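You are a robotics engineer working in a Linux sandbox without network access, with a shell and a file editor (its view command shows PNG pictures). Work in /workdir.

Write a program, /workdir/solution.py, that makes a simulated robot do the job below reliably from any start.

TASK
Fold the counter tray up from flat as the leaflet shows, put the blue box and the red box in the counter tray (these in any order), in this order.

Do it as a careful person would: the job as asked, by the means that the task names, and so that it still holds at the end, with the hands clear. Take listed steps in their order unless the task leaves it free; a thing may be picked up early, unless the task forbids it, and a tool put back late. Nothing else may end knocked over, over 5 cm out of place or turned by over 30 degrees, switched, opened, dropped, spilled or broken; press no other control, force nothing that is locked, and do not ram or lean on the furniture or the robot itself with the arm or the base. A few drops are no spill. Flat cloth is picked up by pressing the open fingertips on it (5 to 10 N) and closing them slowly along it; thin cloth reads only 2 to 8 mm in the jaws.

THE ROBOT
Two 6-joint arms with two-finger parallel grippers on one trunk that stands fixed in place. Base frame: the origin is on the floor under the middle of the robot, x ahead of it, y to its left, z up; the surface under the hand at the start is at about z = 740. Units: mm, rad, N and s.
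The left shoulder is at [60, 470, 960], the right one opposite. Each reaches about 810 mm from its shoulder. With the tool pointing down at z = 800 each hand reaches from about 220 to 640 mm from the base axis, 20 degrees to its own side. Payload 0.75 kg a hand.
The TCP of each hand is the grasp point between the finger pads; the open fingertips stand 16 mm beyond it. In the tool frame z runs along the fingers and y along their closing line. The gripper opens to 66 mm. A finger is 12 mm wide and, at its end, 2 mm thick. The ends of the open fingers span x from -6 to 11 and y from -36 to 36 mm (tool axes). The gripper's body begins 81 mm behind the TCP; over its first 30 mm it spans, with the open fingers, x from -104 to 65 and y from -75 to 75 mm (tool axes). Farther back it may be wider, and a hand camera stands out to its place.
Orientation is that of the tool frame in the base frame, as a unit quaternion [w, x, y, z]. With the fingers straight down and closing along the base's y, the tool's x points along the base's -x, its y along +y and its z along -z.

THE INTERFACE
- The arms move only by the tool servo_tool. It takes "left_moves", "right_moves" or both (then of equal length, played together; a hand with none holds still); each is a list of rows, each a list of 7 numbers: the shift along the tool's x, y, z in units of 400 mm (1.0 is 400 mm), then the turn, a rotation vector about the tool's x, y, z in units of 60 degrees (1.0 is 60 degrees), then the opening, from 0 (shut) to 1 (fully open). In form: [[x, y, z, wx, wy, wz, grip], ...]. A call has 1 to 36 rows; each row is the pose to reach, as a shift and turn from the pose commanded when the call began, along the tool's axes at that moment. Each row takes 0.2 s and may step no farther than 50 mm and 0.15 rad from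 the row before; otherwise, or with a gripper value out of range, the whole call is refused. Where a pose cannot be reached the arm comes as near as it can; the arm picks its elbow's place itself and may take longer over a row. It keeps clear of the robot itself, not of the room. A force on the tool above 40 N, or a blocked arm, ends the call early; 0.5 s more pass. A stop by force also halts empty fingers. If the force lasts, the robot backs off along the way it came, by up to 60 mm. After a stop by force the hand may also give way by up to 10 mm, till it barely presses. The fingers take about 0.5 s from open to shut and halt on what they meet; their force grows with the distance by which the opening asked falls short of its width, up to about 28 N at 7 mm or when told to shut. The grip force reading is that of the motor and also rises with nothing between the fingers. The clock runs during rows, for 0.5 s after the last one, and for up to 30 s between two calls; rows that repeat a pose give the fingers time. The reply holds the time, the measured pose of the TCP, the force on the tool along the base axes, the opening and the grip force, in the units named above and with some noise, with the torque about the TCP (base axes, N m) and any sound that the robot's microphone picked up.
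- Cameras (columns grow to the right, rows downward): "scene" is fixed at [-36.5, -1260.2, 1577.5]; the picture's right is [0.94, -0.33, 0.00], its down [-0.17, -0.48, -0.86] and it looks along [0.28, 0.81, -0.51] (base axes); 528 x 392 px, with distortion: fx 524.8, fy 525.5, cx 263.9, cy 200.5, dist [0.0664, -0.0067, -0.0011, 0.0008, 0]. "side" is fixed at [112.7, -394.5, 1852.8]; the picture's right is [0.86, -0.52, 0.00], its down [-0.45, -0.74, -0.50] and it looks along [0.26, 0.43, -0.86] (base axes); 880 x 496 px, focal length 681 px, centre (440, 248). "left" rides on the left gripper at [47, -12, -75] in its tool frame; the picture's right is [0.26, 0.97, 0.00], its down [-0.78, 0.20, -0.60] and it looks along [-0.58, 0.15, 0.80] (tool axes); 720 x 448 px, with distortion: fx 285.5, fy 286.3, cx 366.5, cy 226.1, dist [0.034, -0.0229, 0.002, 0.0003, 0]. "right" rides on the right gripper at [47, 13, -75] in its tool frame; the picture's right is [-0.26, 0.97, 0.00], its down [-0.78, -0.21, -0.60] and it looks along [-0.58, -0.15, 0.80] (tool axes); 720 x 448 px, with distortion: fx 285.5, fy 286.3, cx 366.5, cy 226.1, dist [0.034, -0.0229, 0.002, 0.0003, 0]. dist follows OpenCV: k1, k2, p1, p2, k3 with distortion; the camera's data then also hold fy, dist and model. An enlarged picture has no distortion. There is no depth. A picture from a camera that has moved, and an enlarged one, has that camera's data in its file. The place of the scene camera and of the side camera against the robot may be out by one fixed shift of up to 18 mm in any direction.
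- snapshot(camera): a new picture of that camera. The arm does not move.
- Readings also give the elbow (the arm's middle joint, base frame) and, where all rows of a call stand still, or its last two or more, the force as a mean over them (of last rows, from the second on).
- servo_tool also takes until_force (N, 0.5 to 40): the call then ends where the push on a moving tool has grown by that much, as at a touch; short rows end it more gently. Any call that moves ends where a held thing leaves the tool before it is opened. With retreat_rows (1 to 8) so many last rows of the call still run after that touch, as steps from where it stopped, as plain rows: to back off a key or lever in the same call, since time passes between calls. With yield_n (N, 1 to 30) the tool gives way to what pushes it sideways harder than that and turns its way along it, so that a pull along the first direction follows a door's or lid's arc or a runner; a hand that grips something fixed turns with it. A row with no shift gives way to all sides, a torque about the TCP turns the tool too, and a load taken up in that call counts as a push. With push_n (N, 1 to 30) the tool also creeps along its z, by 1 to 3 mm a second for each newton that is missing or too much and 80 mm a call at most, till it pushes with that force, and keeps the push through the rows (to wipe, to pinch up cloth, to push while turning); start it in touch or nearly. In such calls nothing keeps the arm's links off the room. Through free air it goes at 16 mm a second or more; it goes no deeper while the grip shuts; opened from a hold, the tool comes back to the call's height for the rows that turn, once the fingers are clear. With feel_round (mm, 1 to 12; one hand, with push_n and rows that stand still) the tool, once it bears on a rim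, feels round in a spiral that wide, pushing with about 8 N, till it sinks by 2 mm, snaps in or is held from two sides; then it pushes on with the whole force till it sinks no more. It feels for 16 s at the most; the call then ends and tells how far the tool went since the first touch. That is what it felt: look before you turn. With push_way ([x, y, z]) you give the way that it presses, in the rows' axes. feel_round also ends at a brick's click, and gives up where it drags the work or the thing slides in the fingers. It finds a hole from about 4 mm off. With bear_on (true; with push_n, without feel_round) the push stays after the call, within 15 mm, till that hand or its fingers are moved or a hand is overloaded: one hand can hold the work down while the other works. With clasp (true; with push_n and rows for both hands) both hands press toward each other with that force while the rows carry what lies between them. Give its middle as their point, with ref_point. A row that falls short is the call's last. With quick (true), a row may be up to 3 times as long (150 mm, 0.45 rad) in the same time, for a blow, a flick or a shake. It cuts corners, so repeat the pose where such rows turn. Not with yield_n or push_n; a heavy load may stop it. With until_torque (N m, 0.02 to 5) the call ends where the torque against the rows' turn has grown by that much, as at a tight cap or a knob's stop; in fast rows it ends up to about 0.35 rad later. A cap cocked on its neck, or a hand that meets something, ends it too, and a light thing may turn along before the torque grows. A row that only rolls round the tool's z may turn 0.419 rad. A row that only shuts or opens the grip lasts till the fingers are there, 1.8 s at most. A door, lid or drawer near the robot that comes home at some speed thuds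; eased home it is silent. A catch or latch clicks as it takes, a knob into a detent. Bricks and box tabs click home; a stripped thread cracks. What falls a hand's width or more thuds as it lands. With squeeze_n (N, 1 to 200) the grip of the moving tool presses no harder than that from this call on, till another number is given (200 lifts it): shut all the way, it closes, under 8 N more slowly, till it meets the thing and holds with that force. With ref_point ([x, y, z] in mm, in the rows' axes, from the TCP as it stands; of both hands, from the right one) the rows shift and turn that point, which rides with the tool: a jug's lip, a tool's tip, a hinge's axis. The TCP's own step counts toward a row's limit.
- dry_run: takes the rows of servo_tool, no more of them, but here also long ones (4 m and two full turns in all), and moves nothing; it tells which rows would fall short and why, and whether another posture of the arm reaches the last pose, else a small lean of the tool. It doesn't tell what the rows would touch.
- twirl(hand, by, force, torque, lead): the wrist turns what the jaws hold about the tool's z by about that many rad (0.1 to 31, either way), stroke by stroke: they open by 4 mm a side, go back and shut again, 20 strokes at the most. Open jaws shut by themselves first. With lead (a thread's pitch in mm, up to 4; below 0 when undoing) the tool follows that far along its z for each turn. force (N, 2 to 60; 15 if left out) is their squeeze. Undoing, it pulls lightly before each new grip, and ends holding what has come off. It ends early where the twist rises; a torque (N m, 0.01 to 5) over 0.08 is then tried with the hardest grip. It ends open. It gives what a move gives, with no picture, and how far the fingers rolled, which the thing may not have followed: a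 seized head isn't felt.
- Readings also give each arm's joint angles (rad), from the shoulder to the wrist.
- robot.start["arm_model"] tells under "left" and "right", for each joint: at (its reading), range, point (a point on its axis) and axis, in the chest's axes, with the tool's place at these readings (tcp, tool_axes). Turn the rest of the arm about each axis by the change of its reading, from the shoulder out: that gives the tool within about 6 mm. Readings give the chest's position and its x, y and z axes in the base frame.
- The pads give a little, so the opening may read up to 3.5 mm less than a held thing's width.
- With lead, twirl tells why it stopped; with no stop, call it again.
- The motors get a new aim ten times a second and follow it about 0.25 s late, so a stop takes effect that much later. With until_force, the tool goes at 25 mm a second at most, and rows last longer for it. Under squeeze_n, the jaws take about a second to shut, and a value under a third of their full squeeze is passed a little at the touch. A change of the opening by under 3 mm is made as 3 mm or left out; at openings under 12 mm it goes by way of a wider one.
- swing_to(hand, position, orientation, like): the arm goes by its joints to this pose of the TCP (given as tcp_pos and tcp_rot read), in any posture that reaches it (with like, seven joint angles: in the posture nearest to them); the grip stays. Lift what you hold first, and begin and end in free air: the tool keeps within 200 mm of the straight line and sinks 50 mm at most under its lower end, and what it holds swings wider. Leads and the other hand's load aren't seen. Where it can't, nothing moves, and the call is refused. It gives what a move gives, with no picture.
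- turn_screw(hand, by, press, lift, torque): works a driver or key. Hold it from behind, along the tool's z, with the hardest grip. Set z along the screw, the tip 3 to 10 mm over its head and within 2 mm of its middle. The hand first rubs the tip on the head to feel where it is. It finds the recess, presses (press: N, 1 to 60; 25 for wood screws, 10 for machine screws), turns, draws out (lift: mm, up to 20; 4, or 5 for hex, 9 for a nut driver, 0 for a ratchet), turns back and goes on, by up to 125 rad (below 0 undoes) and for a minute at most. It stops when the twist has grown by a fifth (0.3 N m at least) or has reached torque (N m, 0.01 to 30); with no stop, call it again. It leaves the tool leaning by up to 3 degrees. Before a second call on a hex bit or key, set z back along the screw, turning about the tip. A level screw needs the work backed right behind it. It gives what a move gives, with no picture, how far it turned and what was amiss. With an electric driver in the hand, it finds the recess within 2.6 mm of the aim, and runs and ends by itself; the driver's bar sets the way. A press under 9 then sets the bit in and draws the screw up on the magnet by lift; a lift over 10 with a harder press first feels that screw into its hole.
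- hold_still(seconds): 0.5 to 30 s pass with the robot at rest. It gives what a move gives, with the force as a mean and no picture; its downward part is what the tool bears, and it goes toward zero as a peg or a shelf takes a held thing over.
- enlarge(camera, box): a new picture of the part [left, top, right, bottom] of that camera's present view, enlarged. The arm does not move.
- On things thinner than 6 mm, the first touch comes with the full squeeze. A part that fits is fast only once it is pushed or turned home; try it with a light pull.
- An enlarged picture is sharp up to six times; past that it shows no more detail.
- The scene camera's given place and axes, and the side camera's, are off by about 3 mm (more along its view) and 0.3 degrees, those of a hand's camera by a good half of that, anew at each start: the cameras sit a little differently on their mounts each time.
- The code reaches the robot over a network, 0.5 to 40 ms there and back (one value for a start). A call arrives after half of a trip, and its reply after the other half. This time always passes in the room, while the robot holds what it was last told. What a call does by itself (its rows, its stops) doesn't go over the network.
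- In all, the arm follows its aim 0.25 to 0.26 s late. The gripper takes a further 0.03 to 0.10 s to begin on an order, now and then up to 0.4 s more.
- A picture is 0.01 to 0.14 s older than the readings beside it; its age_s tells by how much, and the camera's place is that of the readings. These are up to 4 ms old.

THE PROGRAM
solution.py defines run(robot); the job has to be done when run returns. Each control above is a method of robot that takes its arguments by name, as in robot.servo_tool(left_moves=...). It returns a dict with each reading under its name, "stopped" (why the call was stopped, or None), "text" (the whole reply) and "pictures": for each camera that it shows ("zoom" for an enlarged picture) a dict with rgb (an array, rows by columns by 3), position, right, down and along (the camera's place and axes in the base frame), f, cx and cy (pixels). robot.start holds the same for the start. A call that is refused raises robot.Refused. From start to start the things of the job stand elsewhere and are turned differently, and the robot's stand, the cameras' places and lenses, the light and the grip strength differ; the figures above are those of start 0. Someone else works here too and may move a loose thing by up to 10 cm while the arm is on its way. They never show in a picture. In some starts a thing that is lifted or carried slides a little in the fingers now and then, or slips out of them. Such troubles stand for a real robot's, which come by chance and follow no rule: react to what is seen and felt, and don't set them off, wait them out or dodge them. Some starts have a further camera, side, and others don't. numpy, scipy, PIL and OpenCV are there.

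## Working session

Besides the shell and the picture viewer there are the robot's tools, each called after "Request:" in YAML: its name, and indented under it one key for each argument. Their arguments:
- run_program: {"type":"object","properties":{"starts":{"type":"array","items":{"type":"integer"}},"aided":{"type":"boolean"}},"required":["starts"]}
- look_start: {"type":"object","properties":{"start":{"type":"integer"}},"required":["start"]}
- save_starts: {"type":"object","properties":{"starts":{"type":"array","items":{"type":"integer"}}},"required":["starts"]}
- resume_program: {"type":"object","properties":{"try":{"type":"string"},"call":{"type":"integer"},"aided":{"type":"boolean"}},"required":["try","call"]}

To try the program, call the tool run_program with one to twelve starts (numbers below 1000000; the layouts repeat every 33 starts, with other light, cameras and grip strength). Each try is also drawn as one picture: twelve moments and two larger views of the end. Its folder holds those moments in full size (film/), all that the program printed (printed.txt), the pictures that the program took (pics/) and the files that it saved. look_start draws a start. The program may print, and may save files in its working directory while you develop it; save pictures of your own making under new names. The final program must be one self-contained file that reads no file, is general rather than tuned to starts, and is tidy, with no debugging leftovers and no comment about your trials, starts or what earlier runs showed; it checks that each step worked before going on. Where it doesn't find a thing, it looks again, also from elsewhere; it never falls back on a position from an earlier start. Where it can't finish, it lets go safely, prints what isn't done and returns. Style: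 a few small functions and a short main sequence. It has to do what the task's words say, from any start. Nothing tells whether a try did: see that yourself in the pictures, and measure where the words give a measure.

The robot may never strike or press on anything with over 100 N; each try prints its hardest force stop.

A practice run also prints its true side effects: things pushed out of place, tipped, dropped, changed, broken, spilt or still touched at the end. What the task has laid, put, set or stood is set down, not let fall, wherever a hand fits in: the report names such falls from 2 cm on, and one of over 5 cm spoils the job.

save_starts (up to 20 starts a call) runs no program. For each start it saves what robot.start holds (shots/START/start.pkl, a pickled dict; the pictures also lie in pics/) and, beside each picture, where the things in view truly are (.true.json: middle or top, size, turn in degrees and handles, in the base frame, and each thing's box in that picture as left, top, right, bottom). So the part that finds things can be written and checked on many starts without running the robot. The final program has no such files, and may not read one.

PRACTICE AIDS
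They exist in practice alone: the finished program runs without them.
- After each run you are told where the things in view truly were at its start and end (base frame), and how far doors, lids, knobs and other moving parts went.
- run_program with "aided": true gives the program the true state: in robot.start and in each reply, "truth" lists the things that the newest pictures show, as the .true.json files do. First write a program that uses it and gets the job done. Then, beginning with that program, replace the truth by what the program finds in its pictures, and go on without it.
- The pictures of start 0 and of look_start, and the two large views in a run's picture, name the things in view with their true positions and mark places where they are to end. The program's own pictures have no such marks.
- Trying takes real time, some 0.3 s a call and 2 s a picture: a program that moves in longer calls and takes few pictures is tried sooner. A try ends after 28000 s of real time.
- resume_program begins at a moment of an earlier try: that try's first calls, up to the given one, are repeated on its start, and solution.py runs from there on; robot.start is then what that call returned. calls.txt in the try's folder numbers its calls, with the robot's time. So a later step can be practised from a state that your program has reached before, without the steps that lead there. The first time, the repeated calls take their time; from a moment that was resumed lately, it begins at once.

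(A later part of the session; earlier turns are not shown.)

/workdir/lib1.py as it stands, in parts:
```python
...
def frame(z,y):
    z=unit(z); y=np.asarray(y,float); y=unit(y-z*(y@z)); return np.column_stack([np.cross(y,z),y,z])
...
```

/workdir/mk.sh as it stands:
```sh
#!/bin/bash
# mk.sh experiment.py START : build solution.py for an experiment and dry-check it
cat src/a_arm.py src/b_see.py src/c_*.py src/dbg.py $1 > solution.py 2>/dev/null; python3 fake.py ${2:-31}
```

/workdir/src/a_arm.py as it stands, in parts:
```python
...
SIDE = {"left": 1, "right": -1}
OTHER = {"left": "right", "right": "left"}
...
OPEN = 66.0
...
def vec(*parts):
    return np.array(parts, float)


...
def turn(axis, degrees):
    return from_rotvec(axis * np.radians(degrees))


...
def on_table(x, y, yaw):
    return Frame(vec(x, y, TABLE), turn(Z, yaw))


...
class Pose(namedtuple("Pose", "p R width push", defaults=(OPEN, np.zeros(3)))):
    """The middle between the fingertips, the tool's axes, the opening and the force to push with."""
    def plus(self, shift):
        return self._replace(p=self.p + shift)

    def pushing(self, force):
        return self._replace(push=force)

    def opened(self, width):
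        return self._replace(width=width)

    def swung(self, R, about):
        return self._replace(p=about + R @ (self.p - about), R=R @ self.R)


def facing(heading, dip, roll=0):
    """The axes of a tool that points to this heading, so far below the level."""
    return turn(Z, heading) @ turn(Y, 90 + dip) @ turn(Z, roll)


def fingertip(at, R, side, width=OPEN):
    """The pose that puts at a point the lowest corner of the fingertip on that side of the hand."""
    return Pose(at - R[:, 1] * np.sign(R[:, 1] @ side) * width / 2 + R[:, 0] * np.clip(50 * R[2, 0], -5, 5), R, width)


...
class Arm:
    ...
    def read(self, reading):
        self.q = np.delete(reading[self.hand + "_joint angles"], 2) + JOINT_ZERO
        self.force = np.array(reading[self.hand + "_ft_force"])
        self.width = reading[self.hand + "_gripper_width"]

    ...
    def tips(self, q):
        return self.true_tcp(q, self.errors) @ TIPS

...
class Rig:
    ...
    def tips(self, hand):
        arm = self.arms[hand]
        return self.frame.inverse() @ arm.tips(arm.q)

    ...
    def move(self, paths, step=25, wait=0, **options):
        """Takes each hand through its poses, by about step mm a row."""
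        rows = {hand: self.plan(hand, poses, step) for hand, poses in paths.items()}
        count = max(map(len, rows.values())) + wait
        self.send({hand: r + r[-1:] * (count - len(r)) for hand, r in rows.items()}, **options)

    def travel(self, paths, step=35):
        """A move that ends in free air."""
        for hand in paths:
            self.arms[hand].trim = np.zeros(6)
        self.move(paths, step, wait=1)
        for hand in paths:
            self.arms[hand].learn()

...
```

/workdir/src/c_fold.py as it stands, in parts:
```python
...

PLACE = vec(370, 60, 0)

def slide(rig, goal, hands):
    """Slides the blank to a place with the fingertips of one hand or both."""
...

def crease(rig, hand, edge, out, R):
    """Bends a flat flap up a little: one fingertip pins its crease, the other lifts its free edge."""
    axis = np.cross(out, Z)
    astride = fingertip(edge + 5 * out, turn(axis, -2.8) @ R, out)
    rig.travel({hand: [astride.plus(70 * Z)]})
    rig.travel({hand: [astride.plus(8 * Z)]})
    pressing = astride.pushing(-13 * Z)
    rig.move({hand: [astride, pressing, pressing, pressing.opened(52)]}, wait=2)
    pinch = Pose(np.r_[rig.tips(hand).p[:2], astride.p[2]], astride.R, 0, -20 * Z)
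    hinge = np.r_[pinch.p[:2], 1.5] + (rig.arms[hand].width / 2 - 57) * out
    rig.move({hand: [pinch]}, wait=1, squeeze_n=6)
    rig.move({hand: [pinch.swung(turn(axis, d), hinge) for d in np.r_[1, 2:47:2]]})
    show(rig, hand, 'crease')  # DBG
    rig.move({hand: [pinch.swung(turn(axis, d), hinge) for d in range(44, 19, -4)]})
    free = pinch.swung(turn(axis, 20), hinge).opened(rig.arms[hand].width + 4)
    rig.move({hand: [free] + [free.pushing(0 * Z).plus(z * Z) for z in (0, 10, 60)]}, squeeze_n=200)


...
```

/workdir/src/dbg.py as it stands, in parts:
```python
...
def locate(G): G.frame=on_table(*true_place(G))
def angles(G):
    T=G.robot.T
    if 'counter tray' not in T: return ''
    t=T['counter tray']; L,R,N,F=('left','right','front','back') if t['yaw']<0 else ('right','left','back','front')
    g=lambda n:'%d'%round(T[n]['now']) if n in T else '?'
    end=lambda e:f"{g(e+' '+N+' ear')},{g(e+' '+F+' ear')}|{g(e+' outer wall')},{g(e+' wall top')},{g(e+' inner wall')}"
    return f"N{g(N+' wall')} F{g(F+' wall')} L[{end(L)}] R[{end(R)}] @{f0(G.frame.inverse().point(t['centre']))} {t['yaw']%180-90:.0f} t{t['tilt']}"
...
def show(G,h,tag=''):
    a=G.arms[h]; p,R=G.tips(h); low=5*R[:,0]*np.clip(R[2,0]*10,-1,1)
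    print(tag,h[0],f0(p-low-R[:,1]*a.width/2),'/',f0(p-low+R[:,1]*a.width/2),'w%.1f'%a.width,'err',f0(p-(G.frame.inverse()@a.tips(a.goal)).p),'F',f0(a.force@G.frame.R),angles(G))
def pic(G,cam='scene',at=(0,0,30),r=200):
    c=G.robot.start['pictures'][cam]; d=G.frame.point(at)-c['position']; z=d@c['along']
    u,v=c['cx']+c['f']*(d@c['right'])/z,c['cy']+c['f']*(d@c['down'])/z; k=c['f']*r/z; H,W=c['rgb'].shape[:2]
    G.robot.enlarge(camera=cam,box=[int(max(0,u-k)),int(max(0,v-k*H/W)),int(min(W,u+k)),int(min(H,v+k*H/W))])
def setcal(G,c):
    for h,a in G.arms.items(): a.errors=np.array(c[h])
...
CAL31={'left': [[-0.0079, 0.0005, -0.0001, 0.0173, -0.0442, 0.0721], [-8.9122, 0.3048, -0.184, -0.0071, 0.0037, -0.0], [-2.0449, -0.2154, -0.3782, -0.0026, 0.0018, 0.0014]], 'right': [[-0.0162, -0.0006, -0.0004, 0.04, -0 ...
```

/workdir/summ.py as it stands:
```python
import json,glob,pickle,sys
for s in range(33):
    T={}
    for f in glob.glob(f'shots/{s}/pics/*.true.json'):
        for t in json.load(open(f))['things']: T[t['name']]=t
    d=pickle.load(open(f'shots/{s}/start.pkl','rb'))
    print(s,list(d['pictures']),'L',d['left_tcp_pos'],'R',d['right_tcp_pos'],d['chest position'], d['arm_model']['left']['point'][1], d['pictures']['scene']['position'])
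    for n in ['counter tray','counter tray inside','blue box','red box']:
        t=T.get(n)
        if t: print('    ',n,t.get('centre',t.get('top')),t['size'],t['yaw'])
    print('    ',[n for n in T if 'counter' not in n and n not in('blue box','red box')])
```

```bash
cd /workdir && cat fake.py off.py lg.py last.sh && python3 summ.py | head -40 && ls runs | tail -5 && ls runs/022_start31 && cat runs/022_start31/printed.txt | tail -40
```

```text
"""kinematics-only dry check of solution.py"""
import pickle,sys,json,glob,runpy
from kin import *
from lib0 import qmat
class Fake:
    class Refused(Exception): pass
    def __init__(s,n):
        s.start=pickle.load(open(f'shots/{n}/start.pkl','rb')); T={}
        for f in glob.glob(f'shots/{n}/pics/*.true.json'):
            for t in json.load(open(f))['things']: T[t['name']]=t
        s.start['truth']=list(T.values()); s.r=dict(s.start,text='')
        s.c={h:(np.array(s.r[h+'_tcp_pos']),qmat(s.r[h+'_tcp_rot'])) for h in('left','right')}; s.n=0; s.ext={h:[] for h in s.c}
    def servo_tool(s,**k):
        s.n+=1
        for h in s.c:
            if h+'_moves' not in k: continue
            p0,R0=s.c[h]; q=jq(s.r,h); pp,RR=p0,R0
            for r in k[h+'_moves']:
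                p=p0+R0@r[:3]*400; R=R0@Rot.from_rotvec(np.array(r[3:6])*np.radians(60)).as_matrix()
                if np.linalg.norm(p-pp)>50 or Rot.from_matrix(RR.T@R).magnitude()>.15: print('!! row too long',s.n,file=sys.stderr)
                pp,RR=p,R; q2=ik(h,p,R,q)
                if np.abs(q2-q).max()>.35: print('!! joint jump',s.n,h,q.round(2),q2.round(2),file=sys.stderr)
                q=q2; s.ext[h].append(q)
            s.c[h]=(p,R); s.r[h+'_joint angles']=np.insert(q-[0,0.19595,-0.19595,0,-0.0008,0],2,0); s.r[h+'_gripper_width']=r[6]*66
        return dict(s.r)
    def __getattr__(s,n): return lambda **k:dict(s.r)
import io,contextlib
F=Fake(int(sys.argv[1]))
with contextlib.redirect_stdout(io.StringIO()): runpy.run_path('solution.py')['run'](F)
print('calls',F.n)
for h,e in F.ext.items():
    if e: print(h,np.min(e,0).round(2),np.max(e,0).round(2))
"""offline helpers: the program's modules + loaders"""
import glob,json,pickle,sys,os
for f in ['src/a_arm.py','src/b_see.py']+sorted(glob.glob('src/c_*.py')): exec(compile(open(f).read(),f,'exec'))
np.set_printoptions(suppress=True,linewidth=200,precision=2)
def load(f):
    c=json.load(open(f[:-4]+'.json')); c={k:(np.array(v,float) if isinstance(v,list) else v) for k,v in c.items()}
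    c['rgb']=cv2.imread(f)[:,:,::-1].copy(); return c
def start(n):
    s=pickle.load(open(f'shots/{n}/start.pkl','rb')); T={}
    for f in glob.glob(f'shots/{n}/pics/*.true.json'):
        for t in json.load(open(f))['things']: T[t['name']]=t
    return s,T
def newest(): return max(glob.glob('runs/*'),key=os.path.getmtime)
def views(d=None):
    """hand-camera views of a run, with the arm state and truth at that moment"""
    d=d or newest(); log=pickle.load(open(d+'/log.pkl','rb')); fs=[f for f in sorted(glob.glob(d+'/pics/*.png')) if '/000_' not in f]
    arms={h:Arm(h,log[0][1]) for h in SIDE}; out=[]; k=0
    for n,r,st,fr in log:
        if 'time' in r:
            for a in arms.values(): a.read(r)
        if n in('snapshot','enlarge'):
            f=fs[k]; k+=1; h=f[:-4].split('_')[-1]
            if h=='zoom': continue
            if h in arms and st[h][4].ndim==2: arms[h].errors=st[h][4]
            v=View(load(f),arms.get(h)); v.file=f; v.frame=Frame(*fr); v.T={t['name'].replace('counter tray ',''):t for t in r.get('truth',[])}; out.append(v)
    return arms,out
"""lg.py i0 i1 [run]: both hands + truth for calls i0..i1 of the newest run"""
from off import *
exec(open('src/dbg.py').read())
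d=sys.argv[3] if len(sys.argv)>3 else newest(); log=pickle.load(open(d+'/log.pkl','rb'))
class R: start=[l[1] for l in log if 'time' in l[1]][0]; Refused=None
G=spy(R)
for i,(n,r,st,fr) in enumerate(log,1):
    if 'time' not in r or not int(sys.argv[1])<=i<=int(sys.argv[2]): continue
    G.robot.take(r); G.frame=Frame(*fr); o=''
    for h,a in G.arms.items():
        a.read(r); a.errors=st[h][4]; o+=f" {h[0]} {f0(G.tips(h).p)} w{a.width:.0f} F{f0(a.force)}"
    print(i,r['time'],o,angles(G))
#!/bin/bash
# montage of the pictures that the newest run took: last.sh cols width [pattern]
d=$(ls -dt runs/* | head -1); python3 mont.py v/a.png ${1:-4} ${2:-480} $(ls $d/pics/*${3}*.png | grep -v /000_); echo $d
0 ['scene', 'right', 'left', 'side'] L [327.5, 133.7, 1014.7] R [335.6, -704.3, 985.6] [0.1, 0.1, 959.8] [60.0, 470.0, 0.0] [  -36.5 -1260.2  1577.5]
     counter tray [455.0, -5.0, 741.0] [181.0, 128.0, 3.0] 74.0
     counter tray inside [451.0, -4.0, 743.0] [137.0, 101.0] 74.0
     blue box [411.0, 343.0, 761.0] [90.0, 52.0, 42.0] 160.0
     red box [543.0, -225.0, 761.0] [90.0, 52.0, 42.0] 176.0
     ['long anchor bolt', 'long slit sleeve', 'drilled bolt holder']
1 ['scene', 'right', 'left', 'side'] L [405.1, 338.0, 975.1] R [352.6, -25.5, 973.8] [0.1, 0.1, 960.1] [60.0, 470.0, 0.0] [ 226.9  166.3 1771.5]
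     counter tray [350.0, 149.0, 741.0] [181.0, 128.0, 3.0] 149.0
     counter tray inside [348.0, 146.0, 743.0] [137.0, 101.0] 149.0
     blue box [322.0, 463.0, 761.0] [90.0, 52.0, 42.0] -70.0
     red box [533.0, -144.0, 761.0] [90.0, 52.0, 42.0] 95.0
     []
2 ['scene', 'right', 'left', 'side'] L [369.5, 424.6, 1040.1] R [289.3, -11.4, 945.9] [0.0, -0.1, 959.9] [60.0, 470.0, 0.0] [ 800.1 -533.7 1362.9]
     counter tray [469.0, 240.0, 741.0] [181.0, 128.0, 3.0] -71.0
     counter tray inside [473.0, 241.0, 743.0] [137.0, 101.0] -71.0
     blue box [346.0, 512.0, 761.0] [90.0, 52.0, 42.0] 79.0
     red box [437.0, -149.0, 761.0] [90.0, 52.0, 42.0] 74.0
     []
3 ['scene', 'right', 'left', 'side'] L [391.6, 385.9, 1045.5] R [403.1, -581.0, 933.9] [-0.1, 0.0, 960.0] [60.0, 470.0, 0.0] [ -78.9 -372.  1721.4]
     counter tray [556.0, 286.0, 741.0] [181.0, 128.0, 3.0] -96.0
     counter tray inside [560.0, 285.0, 743.0] [137.0, 101.0] -96.0
     blue box [371.0, 305.0, 761.0] [90.0, 52.0, 42.0] -116.0
     red box [478.0, 9.0, 761.0] [90.0, 52.0, 42.0] -144.0
     ['long anchor bolt', 'long slit sleeve', 'drilled bolt holder']
4 ['scene', 'right', 'left', 'side'] L [372.1, 286.0, 983.5] R [342.2, -90.2, 1021.8] [0.0, -0.1, 960.0] [60.0, 470.0, 0.0] [-391.2 -416.3 2298.7]
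     counter tray [444.0, 81.0, 741.0] [181.0, 128.0, 3.0] -128.0
     counter tray inside [447.0, 79.0, 743.0] [137.0, 101.0] -128.0
     blue box [380.0, 409.0, 761.0] [90.0, 52.0, 42.0] 35.0
     red box [491.0, -256.0, 761.0] [90.0, 52.0, 42.0] 62.0
     []
5 ['scene', 'right', 'left', 'side'] L [349.4, 330.3, 973.1] R [289.7, -4.8, 945.4] [-0.0, -0.2, 960.2] [60.0, 470.0, 0.0] [ 730.4 -333.4 1511.8]
     counter tray [362.0, 149.0, 741.0] [181.0, 128.0, 3.0] -90.0
     counter tray inside [366.0, 149.0, 743.0] [137.0, 101.0] -90.0
     blue box [452.0, 384.0, 761.0] [90.0, 52.0, 42.0] -43.0
     red box [370.0, -232.0, 761.0] [90.0, 52.0, 42.0] 8.0
     []
6 ['scene', 'right', 'left', 'side'] L [358.1, 216.3, 1039.4] R [331.5, -125.0, 1039.1] [-0.0, 0.1, 960.0] [60.0, 470.0, 0.0] [-226.7 -381.8 1912. ]
     counter tray [449.0, 15.0, 741.0] [181.0, 128.0, 3.0] -72.0
     counter tray inside [452.0, 16.0, 743.0] [137.0, 101.0] -72.0
     blue box [433.0, 398.0, 761.0] [90.0, 52.0, 42.0] -167.0
018_start31
019_start31
020_start31
021_start31
022_start31
calls.txt
film
film.png
log.pkl
pics
printed.txt
solution.py
slid l -31,140,4 / -31,140,4 w0.0 err 0,-1,1 F 8,-7,1 N0 F0 L[0,0|0,0,0] R[0,0|0,0,0] @-18,38,1 0 t0
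slid r -13,-64,4 / -13,-64,4 w0.0 err 9,-4,1 F -2,-14,17 N0 F0 L[0,0|0,0,0] R[0,0|0,0,0] @-18,38,1 0 t0
[376.  58. 740.]
crease l 78,70,3 / 78,70,3 w0.0 err -7,7,-19 F -1,0,13 N0 F0 L[0,0|0,0,0] R[0,0|0,0,0] @5,4,2 0 t0
crease l -106,64,41 / -65,63,3 w55.6 err 0,0,-1 F -11,8,26 N44 F0 L[0,0|0,0,0] R[0,0|0,0,0] @-1,1,2 0 t0
crease l 0,155,3 / 0,195,40 w54.0 err 0,1,-1 F -6,12,25 N16 F0 L[0,0|0,1,45] R[0,1|0,0,0] @0,1,2 0 t0
130 l -34,54,48 / 28,54,31 w64.4 err -6,-1,-5 F 9,-6,-4 N16 F0 L[0,0|0,0,19] R[0,1|0,0,0] @-3,1,1 2 t0
flat l -46,57,20 / 16,56,4 w64.4 err -2,2,-1 F -6,7,23 N16 F0 L[0,0|0,0,19] R[0,1|0,0,0] @-3,2,1 2 t0
N16 F0 L[0,0|0,0,19] R[0,1|0,0,0] @-3,1,1 2 t0
130 l -33,56,36 / 31,56,54 w66.0 err 2,1,1 F -7,6,5 N129 F0 L[0,0|0,0,19] R[0,1|0,0,0] @3,1,1 1 t0
35 N64 ; 130 N127; 35 N67 ; 130 N127; 35 N77 ; -40 N59 ; 35 N62 ; 130 N127; 35 N77 ; -52 N47 ; 35 N62 ; 130 N127; 35 N77 ; 130 N126;    >> stops so far: 1, the hardest at 40 N
   >> stopped in row 5 (right hand): the force on the tool passed its limit at 40 N (the readings are from after the stop); the commanded pose is now the measured one
Traceback (most recent call last):
  File "solution.py", line 541, in run
    try: exp(G)
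         ~~~^^^
  File "solution.py", line 553, in exp
    raise_long_wall(G,'left',o,o[0]<0); locate(G)
    ~~~~~~~~~~~~~~~^^^^^^^^^^^^^^^^^^^
  File "solution.py", line 476, in raise_long_wall
    rig.move({hand: [at(angle) for angle in np.linspace(135, 175, 5)] + [at(176, 2)]})
    ~~~~~~~~^^^^^^^^^^^^^^^^^^^^^^^^^^^^^^^^^^^^^^^^^^^^^^^^^^^^^^^^^^^^^^^^^^^^^^^^^^
  File "solution.py", line 241, in move
    self.send({hand: r + r[-1:] * (count - len(r)) for hand, r in rows.items()}, **options)
    ~~~~~~~~~^^^^^^^^^^^^^^^^^^^^^^^^^^^^^^^^^^^^^^^^^^^^^^^^^^^^^^^^^^^^^^^^^^^^^^^^^^^^^^
  File "solution.py", line 260, in send
    self.servo(fine[first:first + 36], options)
    ~~~~~~~~~~^^^^^^^^^^^^^^^^^^^^^^^^^^^^^^^^^
  File "solution.py", line 276, in servo
    raise Failed("stopped: " + reply["stopped"])
<run_path>.Failed: stopped: stopped in row 5 (right hand): the force on the tool passed its limit at 40 N (the readings are from after the stop); the commanded pose is now the measured one
```

View /workdir/start0/pics/000_side.png

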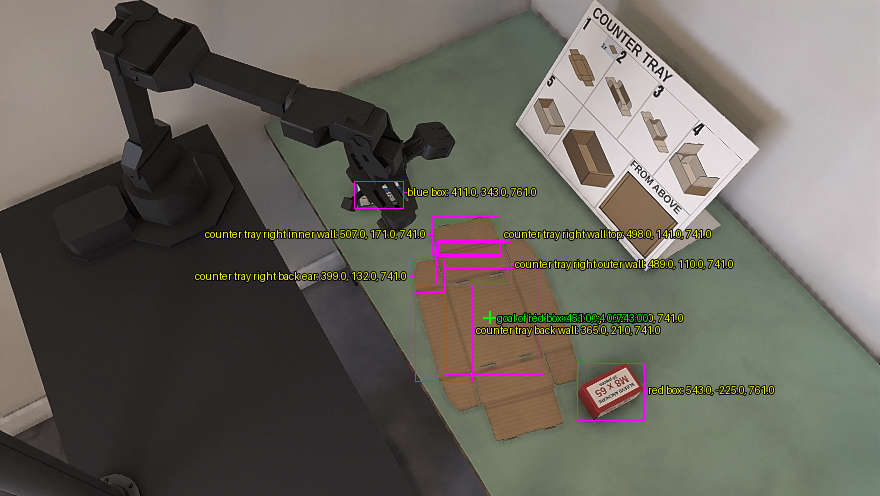

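```bash
cd /workdir && python3 lg.py 5 20; echo; python3 lg.py 1 14 runs/021_start31; echo;  python3 lg.py 1 14 runs/020_start31
```

```text
5 13.8  l 93,60,72 w66 F-12,10,0 r -26,-229,148 w66 F7,7,-2 N0 F0 L[0,0|0,0,0] R[0,0|0,0,0] @0,0,2 0 t0
6 15.0  l 93,59,10 w66 F2,-1,3 r -26,-229,149 w66 F6,6,-3 N0 F0 L[0,0|0,0,0] R[0,0|0,0,0] @0,0,2 0 t0
7 16.9  l 94,60,2 w55 F10,-6,20 r -26,-229,149 w66 F6,6,-4 N0 F0 L[0,0|0,0,0] R[0,0|0,0,0] @-1,0,2 0 t0
8 18.4  l 95,60,1 w53 F-1,1,23 r -27,-230,149 w66 F5,6,-2 N0 F0 L[0,0|0,0,0] R[0,0|0,0,0] @-1,0,2 0 t0
9 23.8  l 77,68,4 w0 F-1,0,13 r -26,-230,149 w66 F3,4,-3 N0 F0 L[0,0|0,0,0] R[0,0|0,0,0] @5,4,2 0 t0
10 25.7  l 85,64,4 w0 F-14,11,22 r -26,-230,149 w66 F3,4,-3 N0 F0 L[0,0|0,0,0] R[0,0|0,0,0] @12,0,2 0 t0
11 27.3  l 93,59,72 w4 F0,0,-5 r -27,-231,150 w66 F4,4,-2 N0 F0 L[0,0|0,0,0] R[0,0|0,0,0] @13,-1,1 0 t0
12 29.0  l -94,62,72 w66 F4,-8,-4 r -40,-230,150 w66 F3,3,-2 N0 F0 L[0,0|0,0,0] R[0,0|0,0,0] @0,0,1 0 t0
13 30.1  l -93,60,11 w66 F1,-3,4 r -40,-230,150 w66 F3,2,-2 N0 F0 L[0,0|0,0,0] R[0,0|0,0,0] @0,0,1 0 t0
14 32.6  l -95,60,2 w55 F0,-2,24 r -40,-230,150 w66 F3,3,-2 N0 F0 L[0,0|0,0,0] R[0,0|0,0,0] @-2,0,2 0 t0
15 33.5  l -95,61,2 w55 F2,-2,21 r -40,-230,150 w66 F3,3,-2 N0 F0 L[0,0|0,0,0] R[0,0|0,0,0] @-2,0,2 0 t0
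16 38.8  l -85,60,22 w56 F-11,8,26 r -40,-230,151 w66 F2,2,-2 N44 F0 L[0,0|0,0,0] R[0,0|0,0,0] @-1,1,2 0 t0
17 40.8  l -92,60,12 w56 F5,-6,12 r -40,-230,151 w66 F1,2,-3 N18 F0 L[0,0|0,0,0] R[0,1|1,0,0] @-1,1,2 0 t0
18 42.3  l -93,59,72 w60 F-1,1,-5 r -40,-230,151 w66 F2,2,-2 N16 F0 L[0,0|0,0,0] R[0,1|0,0,0] @0,1,1 0 t0
19 45.8  l -1,181,72 w66 F5,-4,-3 r -40,-231,152 w66 F1,2,-2 N16 F0 L[0,0|0,0,0] R[0,1|0,0,0] @0,0,1 0 t0
20 46.9  l 1,181,10 w66 F1,-1,3 r -40,-231,152 w66 F2,2,-2 N16 F0 L[0,0|0,0,0] R[0,1|0,0,0] @0,0,1 0 t0

1 3.6  l -20,231,200 w66 F0,0,3 r -19,-233,196 w66 F-7,-7,-3 N0 F0 L[0,0|0,0,0] R[0,0|0,0,0] @0,0,1 -5 t0
2 5.9  l 96,60,67 w66 F-4,4,2 r -19,-233,195 w66 F-2,-3,1 N0 F0 L[0,0|0,0,0] R[0,0|0,0,0] @0,0,1 -5 t0
3 7.0  l 90,60,6 w66 F-8,8,3 r -19,-232,195 w66 F-3,-2,0 N0 F0 L[0,0|0,0,0] R[0,0|0,0,0] @0,0,1 -5 t0
4 8.9  l 94,60,2 w54 F-3,4,18 r -19,-232,195 w66 F-2,-3,0 N0 F0 L[0,0|0,0,0] R[0,0|0,0,0] @-1,-1,2 -5 t0
5 9.8  l 95,60,2 w54 F-9,8,23 r -19,-232,195 w66 F-3,-2,0 N0 F0 L[0,0|0,0,0] R[0,0|0,0,0] @-1,-1,2 -5 t0
6 10.6  l 94,60,2 w54 F12,-9,14 r -19,-232,195 w66 F-3,-2,1 N0 F2 L[0,0|0,0,0] R[0,0|0,0,0] @-1,-1,2 -5 t0
8 11.5  l 94,60,5 w54 F12,-9,14 r -19,-231,196 w66 F-3,-3,1 N0 F4 L[0,0|0,0,0] R[0,0|0,0,0] @-1,-1,2 -5 t0
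9 12.6  l 93,60,7 w54 F11,-9,13 r -19,-231,196 w66 F-2,-3,1 N0 F9 L[0,0|0,0,0] R[0,0|0,0,0] @-1,-1,2 -5 t0
11 13.8  l 93,61,10 w54 F10,-8,13 r -19,-231,196 w66 F-2,-3,0 N0 F15 L[0,0|0,0,0] R[0,0|0,0,0] @-1,-1,2 -5 t0
12 15.1  l 91,60,14 w54 F8,-7,14 r -19,-231,196 w66 F-2,-2,1 N0 F24 L[0,0|0,0,0] R[0,0|0,0,0] @-1,-1,2 -5 t0
13 16.6  l 88,60,19 w54 F6,-7,14 r -19,-231,196 w66 F-2,-2,0 N0 F34 L[0,0|0,0,0] R[0,0|0,0,0] @-1,-1,2 -5 t0
14 17.9  l 85,60,22 w54 F4,-5,14 r -19,-231,196 w66 F-2,-2,1 N0 F43 L[0,0|0,0,0] R[0,0|0,0,0] @-1,-1,2 -5 t0

1 3.6  l -20,231,201 w66 F1,-1,3 r -19,-233,195 w66 F-7,-7,-3 N0 F0 L[0,0|0,0,0] R[0,0|0,0,0] @0,0,1 -5 t0
2 5.7  l 94,60,93 w66 F-14,12,-1 r -19,-232,195 w66 F-6,-6,-2 N0 F0 L[0,0|0,0,0] R[0,0|0,0,0] @0,0,1 -5 t0
3 7.0  l 92,59,9 w66 F2,-1,2 r -19,-232,195 w66 F-5,-4,-1 N0 F0 L[0,0|0,0,0] R[0,0|0,0,0] @0,0,1 -5 t0
4 9.5  l 94,60,1 w55 F-7,8,16 r -19,-232,196 w66 F-4,-4,-1 N0 F0 L[0,0|0,0,0] R[0,0|0,0,0] @-1,0,2 -5 t0
5 12.6  l 78,62,13 w21 F2,-1,2 r -18,-231,196 w66 F-3,-3,-1 N0 F0 L[0,0|0,0,0] R[0,0|0,0,0] @1,1,1 -5 t0
6 14.3  l 83,61,4 w0 F-14,9,19 r -18,-231,196 w66 F-3,-4,0 N0 F0 L[0,0|0,0,0] R[0,0|0,0,0] @11,-1,2 -6 t0
7 16.0  l 92,59,71 w4 F0,-1,-5 r -18,-231,196 w66 F-4,-3,0 N0 F0 L[0,0|0,0,0] R[0,0|0,0,0] @12,-1,1 -6 t0
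8 17.8  l -93,59,91 w66 F6,-9,-3 r -27,-231,196 w66 F-2,-2,-1 N0 F0 L[0,0|0,0,0] R[0,0|0,0,0] @0,0,1 -6 t0
9 19.1  l -93,59,11 w66 F1,-2,3 r -26,-231,196 w66 F-2,-3,0 N0 F0 L[0,0|0,0,0] R[0,0|0,0,0] @0,0,1 -6 t0
10 21.0  l -95,60,3 w55 F-5,6,21 r -26,-231,196 w66 F-2,-2,0 N0 F0 L[0,0|0,0,0] R[0,0|0,0,0] @-1,1,2 -5 t0
11 23.3  l -86,61,22 w55 F-10,9,22 r -26,-231,196 w66 F-2,-2,0 N43 F0 L[0,0|0,0,0] R[0,0|0,0,0] @-1,1,2 -5 t0
12 25.1  l -93,61,12 w55 F5,-8,9 r -26,-231,196 w66 F-1,-2,0 N20 F0 L[0,0|0,0,0] R[0,0|0,0,0] @0,1,2 -5 t0
13 26.8  l -95,60,71 w59 F-1,2,-4 r -26,-231,196 w66 F-1,-2,1 N15 F0 L[0,0|0,0,0] R[0,0|0,0,0] @2,0,1 -5 t0
```

```bash
cd /workdir && cat > e12.py <<'EOF'
def trial(rig,hand,edge,out,R,tilt,gap,pre,inward,sq,rate):
    axis=np.cross(out,Z); a=rig.arms[hand]
    astride=fingertip(edge+gap*out,turn(axis,tilt)@R,out)
    rig.travel({hand:[astride.plus(25*Z),astride.plus(8*Z)]})
    pressing=astride.pushing(-13*Z-inward*out)
    rig.move({hand:[astride,pressing,pressing,pressing.opened(pre)]},wait=2)
    w0=a.width; t=rig.tips(hand); tl=np.degrees(np.arcsin(t.R[2,1]))*np.sign(t.R[:,1]@out)
    pinch=Pose(np.r_[t.p[:2],astride.p[2]],astride.R,44,-20*Z-inward*out)
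    hinge=np.r_[pinch.p[:2],1.5]+(a.width/2-57)*out
    rig.move({hand:[pinch,pinch]+[pinch.swung(turn(axis,d),hinge) for d in np.r_[rate:4:rate,4,5.5,7]]},squeeze_n=sq)
    print('[%.1f %.0f %.0f %s]'%(tl,w0,a.width,angles(rig).split()[out[0]>0 and 1 or 0]),end=' ')
    free=pinch.opened(66)
    rig.move({hand:[free.swung(turn(axis,7),hinge).pushing(0*Z),free.pushing(0*Z).plus(20*Z)]},squeeze_n=200)
def exp(G):
    setcal(G,CAL31); locate(G)
    G.travel({h:[Pose(vec(-20,s*230,200),facing(-s*45,90))] for h,s in SIDE.items()})
    G.travel({'left':[Pose(vec(93,60,80),facing(-90,84))]})
    for v in((-2.8,5,52,0,6,1),(-2.8,5,52,0,6,.25),(-2.8,4,57,4,7,.25),(-1.8,4,66,3,8,.5),(-1.8,4,58,3,8,.5),(-2.8,4,58,4,11,.25)):
        print(v,end=' ')
        for i in range(4):
            trial(G,'left',121.3*X+65*Y,X,facing(-90,84),*v); locate(G)
        print(G.frame.p)
EOF
./mk.sh e12.py
```

```text
calls 98
left [ 0.6  0.3  0.4 -0.   1.1 -1.1] [0.8 1.4 1.5 0.1 1.5 0.6]
right [-0.6  0.   1.5 -0.1  1.2 -0.6] [ 0.7  0.4  1.9 -0.   1.3  0. ]
```

Request:
run_program:
  starts: [31]
  aided: true

```text
start 31: the program ran to its end; ended at 195 s after 98 calls; force stops 0; side effects: none; picture: runs/023_start31/film.png
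truly, at the start (base frame, mm): counter tray middle [393.0, 17.0, 741.0], turned 85.0 degrees; blue box middle [496.0, 421.0, 761.0], turned 148.0 degrees; counter tray inside top [389.0, 17.0, 743.0], turned 85.0 degrees; red box middle [563.0, -255.0, 761.0], turned -28.0 degrees; long anchor bolt middle [357.0, -570.0, 798.0], turned -90.0 degrees; long anchor bolt middle [301.0, -570.0, 798.0], turned -90.0 degrees; long anchor bolt middle [413.0, -570.0, 798.0], turned -90.0 degrees; long anchor bolt middle [469.0, -570.0, 798.0], turned -90.0 degrees; long slit sleeve middle [357.0, -510.0, 786.0], turned -115.0 degrees; long slit sleeve middle [301.0, -510.0, 786.0], turned -80.0 degrees; drilled bolt holder middle [385.0, -540.0, 757.0], turned -90.0 degrees; long slit sleeve middle [413.0, -510.0, 786.0], turned -55.0 degrees; long slit sleeve middle [469.0, -510.0, 786.0], turned -90.0 degrees; counter tray right inner wall middle [409.0, 200.0, 741.0], turned to 0.0 degrees (shut 90.0, open 0.0); counter tray right wall top middle [407.0, 169.0, 741.0], turned to 0.0 degrees (shut 90.0, open 0.0); counter tray right back ear middle [312.0, 140.0, 741.0], turned to 0.0 degrees (shut 90.0, open 0.0)
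truly, at the end (base frame, mm): counter tray middle [341.0, 6.0, 741.0], turned 100.0 degrees; blue box middle [496.0, 421.0, 761.0], turned 148.0 degrees; counter tray inside top [338.0, 5.0, 743.0], turned 100.0 degrees; red box middle [563.0, -255.0, 761.0], turned -28.0 degrees; counter tray right front ear middle [411.0, 136.0, 742.0], turned to 0.1 degrees (shut 90.0, open 0.0); counter tray front wall middle [433.0, 22.0, 742.0], turned to 0.0 degrees (shut 90.0, open 0.0); counter tray right outer wall middle [320.0, 124.0, 742.0], turned to 0.0 degrees (shut 90.0, open 0.0); counter tray right wall top middle [315.0, 156.0, 742.0], turned to -0.0 degrees (shut 90.0, open 0.0); counter tray right inner wall middle [309.0, 187.0, 742.0], turned to -0.0 degrees (shut 90.0, open 0.0); counter tray left front ear middle [452.0, -92.0, 742.0], turned to 0.1 degrees (shut 90.0, open 0.0); counter tray right back ear middle [231.0, 104.0, 742.0], turned to 0.0 degrees (shut 90.0, open 0.0); counter tray back wall middle [250.0, -10.0, 741.0], turned to -0.0 degrees (shut 90.0, open 0.0); counter tray left inner wall middle [374.0, -175.0, 742.0], turned to -0.0 degrees (shut 90.0, open 0.0); counter tray left outer wall middle [363.0, -112.0, 742.0], turned to 0.1 degrees (shut 90.0, open 0.0); counter tray left wall top middle [368.0, -144.0, 742.0], turned to 0.0 degrees (shut 90.0, open 0.0); counter tray left back ear middle [271.0, -124.0, 742.0], turned to 0.0 degrees (shut 90.0, open 0.0)
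truly, parts that move: counter tray right inner wall turns from 90 (shut) to 0 (open) degrees: 0 at the start, 0 to 0 on the way, -0 at the end; counter tray right wall top turns from 90 (shut) to 0 (open) degrees: 0 at the start, 0 to 0 on the way, -0 at the end; counter tray right back ear turns from 90 (shut) to 0 (open) degrees: 0 at the start, 0 to 0.1 on the way, 0 at the end; counter tray left inner wall turns from 90 (shut) to 0 (open) degrees: 0 at the start, 0 to 0 on the way, -0 at the end; counter tray left wall top turns from 90 (shut) to 0 (open) degrees: 0 at the start, 0 to 0 on the way, 0 at the end; counter tray left outer wall turns from 90 (shut) to 0 (open) degrees: 0 at the start, 0 to 0.1 on the way, 0.1 at the end; counter tray right outer wall turns from 90 (shut) to 0 (open) degrees: 0 at the start, 0 to 0.2 on the way, 0 at the end; counter tray left back ear turns from 90 (shut) to 0 (open) degrees: 0 at the start, 0 to 0 on the way, 0 at the end
(-2.8, 5, 52, 0, 6, 1) [-2.7 55 55 F6] [-2.7 54 54 F6] [-2.8 54 54 F6] [-2.6 55 54 F7] [377.  14. 740.]
(-2.8, 5, 52, 0, 6, 0.25) [-2.6 55 54 F6] [-2.7 55 55 F6] [-2.6 55 54 F7] [-2.8 54 54 F7] [367.  12. 740.]
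(-2.8, 4, 57, 4, 7, 0.25) [-2.6 58 58 F6] [-2.6 59 58 F7] [-2.9 58 56 F6] [-2.6 59 59 F6] [357.  10. 740.]
(-1.8, 4, 66, 3, 8, 0.5) [-1.8 66 62 F8] [-1.8 66 62 F8] [-2.1 65 61 F8] [-2.0 66 63 F8] [354.  10. 740.]
(-1.8, 4, 58, 3, 8, 0.5) [-2.2 62 62 F8] [-2.0 62 61 F7] [-2.1 62 62 F7] [-2.2 61 61 F7] [352.   9. 740.]
(-2.8, 4, 58, 4, 11, 0.25) [-2.8 58 55 F7] [-2.6 59 56 F6] [-2.6 59 58 F7] [-2.7 59 56 F6] [341.   6. 740.]
```

```bash
cd /workdir
python3 - <<'EOF'
s=open('src/c_fold.py').read()
i=s.index('def crease(')
s=s[:i].replace('vec(370, 60, 0)','vec(370, 10, 0)')+'''def crease(rig, hand, edge, out, R, angle):
    """Bends a flat flap up a little: one fingertip pins its crease, the other lifts its free edge."""
    axis, arm = np.cross(out, Z), rig.arms[hand]
    astride = fingertip(edge + 4 * out, turn(axis, -2) @ R, out)
    rig.travel({hand: [astride.plus(70 * Z)]})
    rig.travel({hand: [astride.plus(8 * Z)]})
    rig.move({hand: [astride, astride.pushing(-13 * Z - 3 * out)]}, wait=2)
    pinch = Pose(np.r_[rig.tips(hand).p[:2], astride.p[2]], astride.R, 44, -20 * Z - 3 * out)
    pin = np.r_[pinch.p[:2], 3] - 31 * out

    def lifted(degrees):
        return pinch.swung(turn(axis, degrees), pin)

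    rig.move({hand: [lifted(d) for d in np.r_[0, 0:4:0.5, 4:10:1.5]]}, squeeze_n=8)
    show(rig, hand, 'bite')  # DBG
    end = 8
    if arm.width > 50:
        end = angle / 2
        rig.move({hand: [lifted(d) for d in np.arange(10, angle + 1, 2)]}, wait=10)
        show(rig, hand, 'crease')  # DBG
        rig.move({hand: [lifted(d) for d in np.linspace(angle, end, 8)]})
    free = lifted(end).opened(OPEN)
    rig.move({hand: [free] + [free.pushing(0 * Z).plus(z * Z) for z in (0, 10, 60)]}, squeeze_n=200)


def raise_long_wall(rig, hand, out, seconds):
    """Folds a creased long wall well past upright and holds it there, as it springs back a long way."""
    side, axis, holder = SIDE[hand], np.cross(out, Z), OTHER[hand]
    R = turn(axis, -15) @ facing(-90 * side, 70 - 8 * out[0])

    def at(angle, effort=1):
        along = turn(axis, angle) @ out
        tip = 64 * out + vec(0, 55 * side, 1.5) + 57 * along - 12 * turn(axis, max(angle, 70)) @ out
        return fingertip(tip, R, out).pushing(effort * (0.035 * angle * np.cross(axis, along) - along * np.clip((70 - angle) / 8, 0, 3)))

    hold = fingertip(vec(0, -65 * side, 3) - 10 * out, facing(90 * side, 55), out, 20)
    beside = at(17, 0).plus(12 * out)
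    rig.travel({hand: [beside.plus(80 * Z)], holder: [hold.plus(90 * Z)]})
    rig.travel({hand: [beside], holder: [hold.plus(8 * Z)]})
    rig.move({holder: [hold, hold.pushing(-16 * Z)]})
    rig.move({hand: [at(17, 0)] + [at(angle) for angle in np.linspace(17, 134, 17)]})
    show(rig, hand, 134)  # DBG
    for s in seconds:
        rig.robot.hold_still(seconds=s)
    rig.move({hand: [at(angle, (angle - 85) / 50) for angle in (120, 105, 90)] + [at(65, 0), at(65, 0).plus(50 * Z)]}, step=10)
    rig.move({holder: [hold, hold.plus(90 * Z)]})
    print(angles(rig))  # DBG


def fold_ear(rig, hand, out):
    """Swings an ear in and pinches it flat against its long wall, so that it springs back to square."""
    end = Y * SIDE[hand]
    R = facing(-90 * SIDE[hand], 62)

    def at(inner, outer, along):
        return fingertip((64 + outer) * out + (87.5 + along) * end + 24 * Z, R, out, outer - inner)

    path = [at(24, 24, 38), at(6, 6, 38), at(-10, 6, 36), at(-24, 6, 26), at(-34, 5, 10), at(-34, 3, -8), at(-25, 3, -24), at(-12, 3, -32), at(0, 0, -32)]
    rig.travel({hand: [path[0].plus(60 * Z), path[0]]})
    for p in path[1:]:
        rig.move({hand: [p]}, step=8); show(rig, hand)  # DBG
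    pic(rig)  # DBG
    rig.move({hand: [at(-12, 3, -32), at(-25, 3, -24), at(-34, 3, -8), at(-34, 5, 10), at(-34, 10, 22), at(-34, 10, 22).plus(60 * Z)]}, step=8)
    print(angles(rig))  # DBG


'''
open('src/c_fold.py','w').write(s)
EOF
cat > e13.py <<'EOF'
def home(G,hands=SIDE): G.travel({h:[Pose(vec(-20,SIDE[h]*230,150),facing(-SIDE[h]*60,80))] for h in hands})
def exp(G):
    setcal(G,CAL31); locate(G)
    G.travel({h:[Pose(vec(-20,s*230,200),facing(-s*45,90))] for h,s in SIDE.items()})
    slide(G,on_table(*PLACE),SIDE); locate(G); print(G.frame.p)
    crease(G,'right',-210.3*Y,-Y,facing(0,72),56); locate(G); home(G,['right'])
    crease(G,'left',210.3*Y,Y,facing(0,72),56); locate(G)
    for o in(X,-X):
        crease(G,'left',121.3*o+65*Y,o,facing(-90,74),50); locate(G)
    home(G,['left'])
    for o,s in((X,[30]),(-X,[30,30,30])):
        raise_long_wall(G,'left',o,s); locate(G)
    home(G)
    pic(G)
EOF
./mk.sh e13.py
```

```text
calls 39
left [ 0.5  0.2  0.4 -0.6  0.4 -1.4] [1.1 1.4 1.8 0.6 1.5 1.1]
right [-0.6  0.   1.4 -0.6  0.4 -1.7] [0.9 1.  1.9 1.  1.3 1.4]!! joint jump 27 left [ 0.6  1.1  0.8  0.5  1.4 -1.2] [ 0.6  1.3  0.4  0.5  1.5 -1.1]
```

```bash
cd /workdir && sed -i 's/121.3\*o+65\*Y,o,facing(-90,74),50/121.3*o+70*Y,o,facing(-90,68),50/' e13.py && ./mk.sh e13.py
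```

```text
calls 39
left [ 0.5  0.2  0.4 -0.6  0.4 -1.4] [1.1 1.4 1.8 0.6 1.5 1.1]
right [-0.6  0.   1.4 -0.6  0.4 -1.7] [0.9 1.  1.9 1.  1.3 1.4]!! joint jump 27 left [ 0.6  1.1  0.8  0.5  1.4 -1.2] [ 0.6  1.3  0.4  0.5  1.5 -1.1]
```

Request:
run_program:
  starts: [31]
  aided: true

```text
start 31: the program ran to its end; ended at 244 s after 52 calls; force stops 0; side effects: none; picture: runs/024_start31/film.png
truly, at the start (base frame, mm): counter tray middle [393.0, 17.0, 741.0], turned 85.0 degrees; blue box middle [496.0, 421.0, 761.0], turned 148.0 degrees; counter tray inside top [389.0, 17.0, 743.0], turned 85.0 degrees; red box middle [563.0, -255.0, 761.0], turned -28.0 degrees; long anchor bolt middle [357.0, -570.0, 798.0], turned -90.0 degrees; long anchor bolt middle [301.0, -570.0, 798.0], turned -90.0 degrees; long anchor bolt middle [413.0, -570.0, 798.0], turned -90.0 degrees; long anchor bolt middle [469.0, -570.0, 798.0], turned -90.0 degrees; long slit sleeve middle [357.0, -510.0, 786.0], turned -115.0 degrees; long slit sleeve middle [301.0, -510.0, 786.0], turned -80.0 degrees; drilled bolt holder middle [385.0, -540.0, 757.0], turned -90.0 degrees; long slit sleeve middle [413.0, -510.0, 786.0], turned -55.0 degrees; long slit sleeve middle [469.0, -510.0, 786.0], turned -90.0 degrees; counter tray right inner wall middle [409.0, 200.0, 741.0], turned to 0.0 degrees (shut 90.0, open 0.0); counter tray right wall top middle [407.0, 169.0, 741.0], turned to 0.0 degrees (shut 90.0, open 0.0); counter tray right back ear middle [312.0, 140.0, 741.0], turned to 0.0 degrees (shut 90.0, open 0.0)
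truly, at the end (base frame, mm): counter tray middle [383.0, 15.0, 741.0], turned 89.0 degrees; blue box middle [496.0, 421.0, 761.0], turned 148.0 degrees; counter tray inside top [379.0, 15.0, 743.0], turned 89.0 degrees; red box middle [563.0, -255.0, 761.0], turned -28.0 degrees; counter tray left inner wall middle [380.0, -166.0, 755.0], turned to 27.8 degrees (shut 90.0, open 0.0); counter tray right inner wall middle [387.0, 195.0, 755.0], turned to 28.0 degrees (shut 90.0, open 0.0); counter tray left wall top middle [380.0, -138.0, 742.0], turned to 0.4 degrees (shut 90.0, open 0.0); counter tray right wall top middle [387.0, 167.0, 742.0], turned to 0.0 degrees (shut 90.0, open 0.0); counter tray left back ear middle [312.0, -100.0, 769.0], turned to -1.2 degrees (shut 90.0, open 0.0); counter tray right back ear middle [317.0, 132.0, 769.0], turned to -1.2 degrees (shut 90.0, open 0.0); counter tray left outer wall middle [381.0, -105.0, 742.0], turned to 0.0 degrees (shut 90.0, open 0.0); counter tray left front ear middle [451.0, -103.0, 769.0], turned to -0.0 degrees (shut 90.0, open 0.0); counter tray right outer wall middle [386.0, 135.0, 742.0], turned to 0.0 degrees (shut 90.0, open 0.0); counter tray right front ear middle [455.0, 129.0, 769.0], turned to 0.0 degrees (shut 90.0, open 0.0); counter tray back wall middle [315.0, 16.0, 770.0], turned to 80.6 degrees (shut 90.0, open 0.0); counter tray front wall middle [453.0, 13.0, 770.0], turned to 78.1 degrees (shut 90.0, open 0.0)
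truly, parts that move: counter tray right inner wall turns from 90 (shut) to 0 (open) degrees: 0 at the start, 0 to 56.8 on the way, 28 at the end; counter tray right wall top turns from 90 (shut) to 0 (open) degrees: 0 at the start, 0 to 4.6 on the way, 0 at the end; counter tray right back ear turns from 90 (shut) to 0 (open) degrees: 0 at the start, -2.4 to 0 on the way, -1.2 at the end; counter tray left inner wall turns from 90 (shut) to 0 (open) degrees: 0 at the start, 0 to 56.8 on the way, 27.8 at the end; counter tray left wall top turns from 90 (shut) to 0 (open) degrees: 0 at the start, 0 to 4.6 on the way, 0.4 at the end; counter tray left outer wall turns from 90 (shut) to 0 (open) degrees: 0 at the start, -0.3 to 0.1 on the way, 0 at the end; counter tray right outer wall turns from 90 (shut) to 0 (open) degrees: 0 at the start, -0.1 to 0 on the way, 0 at the end; counter tray left back ear turns from 90 (shut) to 0 (open) degrees: 0 at the start, -2.4 to 0 on the way, -1.2 at the end
slid l -22,95,4 / -22,95,4 w0.0 err 5,4,1 F 11,-5,2 N0 F0 L[0,0|0,0,0] R[0,0|0,0,0] @-15,-5,2 -2 t0
slid r -13,-107,4 / -13,-107,4 w0.0 err 5,2,1 F 7,8,4 N0 F0 L[0,0|0,0,0] R[0,0|0,0,0] @-15,-5,2 -2 t0
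[377.  13. 740.]
bite r 0,-210,10 / 0,-148,4 w62.0 err 0,1,1 F -6,-13,26 N0 F0 L[0,0|0,0,0] R[0,0|0,5,4] @0,0,2 -2 t0
crease r 0,-183,49 / 1,-149,4 w56.8 err 1,2,-1 F -4,-15,26 N0 F0 L[0,0|0,0,0] R[0,0|0,4,57] @0,0,2 -2 t0
bite l -1,148,4 / -1,210,10 w62.4 err 0,-1,1 F -4,8,22 N0 F0 L[0,0|0,5,5] R[0,0|0,0,28] @0,1,2 -2 t0
crease l 0,148,4 / 0,183,49 w56.8 err 1,-3,-1 F -3,9,24 N0 F0 L[0,0|0,4,57] R[0,0|0,0,28] @0,0,2 -2 t0
bite l 59,72,3 / 122,73,10 w62.8 err -1,1,1 F 12,-7,14 N0 F9 L[0,0|0,0,28] R[0,0|0,0,28] @1,0,1 -1 t0
crease l 60,72,4 / 90,71,35 w42.8 err -7,0,-6 F -2,3,26 N0 F10 L[0,0|0,0,28] R[0,0|0,0,28] @2,-1,2 -1 t0
bite l -120,72,11 / -59,72,4 w61.2 err 1,0,2 F -10,7,23 N9 F10 L[0,0|0,0,28] R[0,0|0,0,28] @-1,-1,2 -2 t0
crease l -100,72,45 / -63,72,5 w54.4 err -1,0,-1 F -12,5,25 N50 F10 L[0,0|0,0,28] R[0,0|0,0,28] @0,-2,2 -2 t0
134 l -31,55,52 / 32,55,35 w65.6 err -1,0,1 F 11,-6,0 N24 F132 L[0,0|0,0,28] R[0,0|0,0,28] @-3,3,1 0 t0
N24 F78 L[0,0|0,0,28] R[0,0|0,0,28] @-4,3,1 1 t0
134 l -30,56,35 / 33,56,52 w65.6 err 2,1,1 F -8,8,6 N130 F78 L[0,0|0,0,28] R[0,0|0,0,28] @4,2,1 -1 t0
N81 F78 L[-1,0|0,0,28] R[-1,0|0,0,28] @5,3,1 -1 t0
```

```bash
cd /workdir && python3 - <<'EOF'
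s=open('src/c_fold.py').read()
s=s.replace("at(24, 24, 38), at(6, 6, 38)","at(36, 36, 34), at(6, 6, 34)").replace("at(-10, 6, 36), at(-24, 6, 26)","at(-10, 6, 30), at(-24, 6, 20)").replace("at(-34, 5, 10), at(-34, 3, -8), at(-25, 3, -24), at(-12, 3, -32), at(0, 0, -32)]","at(-34, 5, 6), at(-34, 3, -10), at(-27, 3, -26), at(-14, 3, -36), at(0, 0, -38)]")
s+='''def roll_pose(side, outer, over, dip, width=OPEN):
    """One fingertip on the inner wall and the other behind the outer wall, with the outer wall up and the inner one over by these angles."""
    def along(angle):
        return turn(X, side * angle) @ Y * side

    foot = vec(0, 91 * side, 1.5)
    tip = foot + 58 * along(outer) + 6.5 * along(outer + over / 2) + 40 * along(outer + over) + 1.5 * along(outer + over - 90)
    back = along(dip - 90)
    width = min(width, (1.5 + (foot - tip) @ along(outer - 90)) / (back @ along(outer - 90)))
    return Pose(tip + back * width / 2, turn(X, side * (dip - 90)) @ facing(0, 90), width)


def roll_end(rig, hand):
    side = SIDE[hand]
    R = turn(X, -40 * side) @ facing(0, 90)
    beside = Pose(vec(0, 218 * side, 9), R, 0)
    rig.travel({hand: [beside.plus(80 * Z)]})
    rig.travel({hand: [beside]})
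    path = [Pose(vec(0, y * side, z), R, 0) for y, z in ((203, 10), (190, 24), (172, 42), (150, 62))]
    path += [roll_pose(side, *a) for a in ((35, 65, 50, 0), (55, 72, 50, 0), (70, 88, 50, 60), (82, 100, 52), (90, 110, 58), (90, 135, 72), (90, 160, 85), (90, 172, 88))]
    for p in path:
        rig.move({hand: [p]}, step=10); show(rig, hand)  # DBG
        pic(rig)  # DBG
    for w in (10, 6, 0):
        rig.move({hand: [roll_pose(side, 90, 180, 90).opened(w)]}, wait=2); show(rig, hand)  # DBG
    pic(rig)  # DBG


'''
open('src/c_fold.py','w').write(s)
s=open('src/dbg.py').read()
s+='''def home(G,hands=SIDE): G.travel({h:[Pose(vec(-20,SIDE[h]*230,150),facing(-SIDE[h]*60,80))] for h in hands})
def warm(G):
    for x,y,z in((20,200,190),(-40,250,120),(10,190,130),(-20,230,150)): G.travel({h:[Pose(vec(x,s*y,z),facing(-s*(60+x),80-x/4))] for h,s in SIDE.items()})
'''
open('src/dbg.py','w').write(s)
EOF
cat > e14.py <<'EOF'
def exp(G):
    setcal(G,CAL31); locate(G); warm(G)
    hold=fingertip(vec(20,-55,3),facing(90,55),X,40)
    G.travel({'right':[hold.plus(90*Z)]}); G.travel({'right':[hold.plus(8*Z)]}); G.move({'right':[hold,hold.pushing(-16*Z)]}); locate(G)
    for o in(X,-X): fold_ear(G,'left',o); locate(G)
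    G.travel({'left':[Pose(vec(0,200,130),facing(-60,70))]})
    roll_end(G,'left')
EOF
./mk.sh e14.py; tail -3 runs/024_start31/calls.txt
```

```text
calls 45
left [ 0.3  0.3  1.1 -0.   0.5 -1.9] [0.8 1.1 1.9 1.1 1.5 0.7]
right [-0.6  0.1  1.4 -0.1  0.5 -1.6] [0.8 1.  1.9 0.9 1.3 0.5]
50 242.3 s servo_tool
51 244.2 s servo_tool
52 244.2 s enlarge
```

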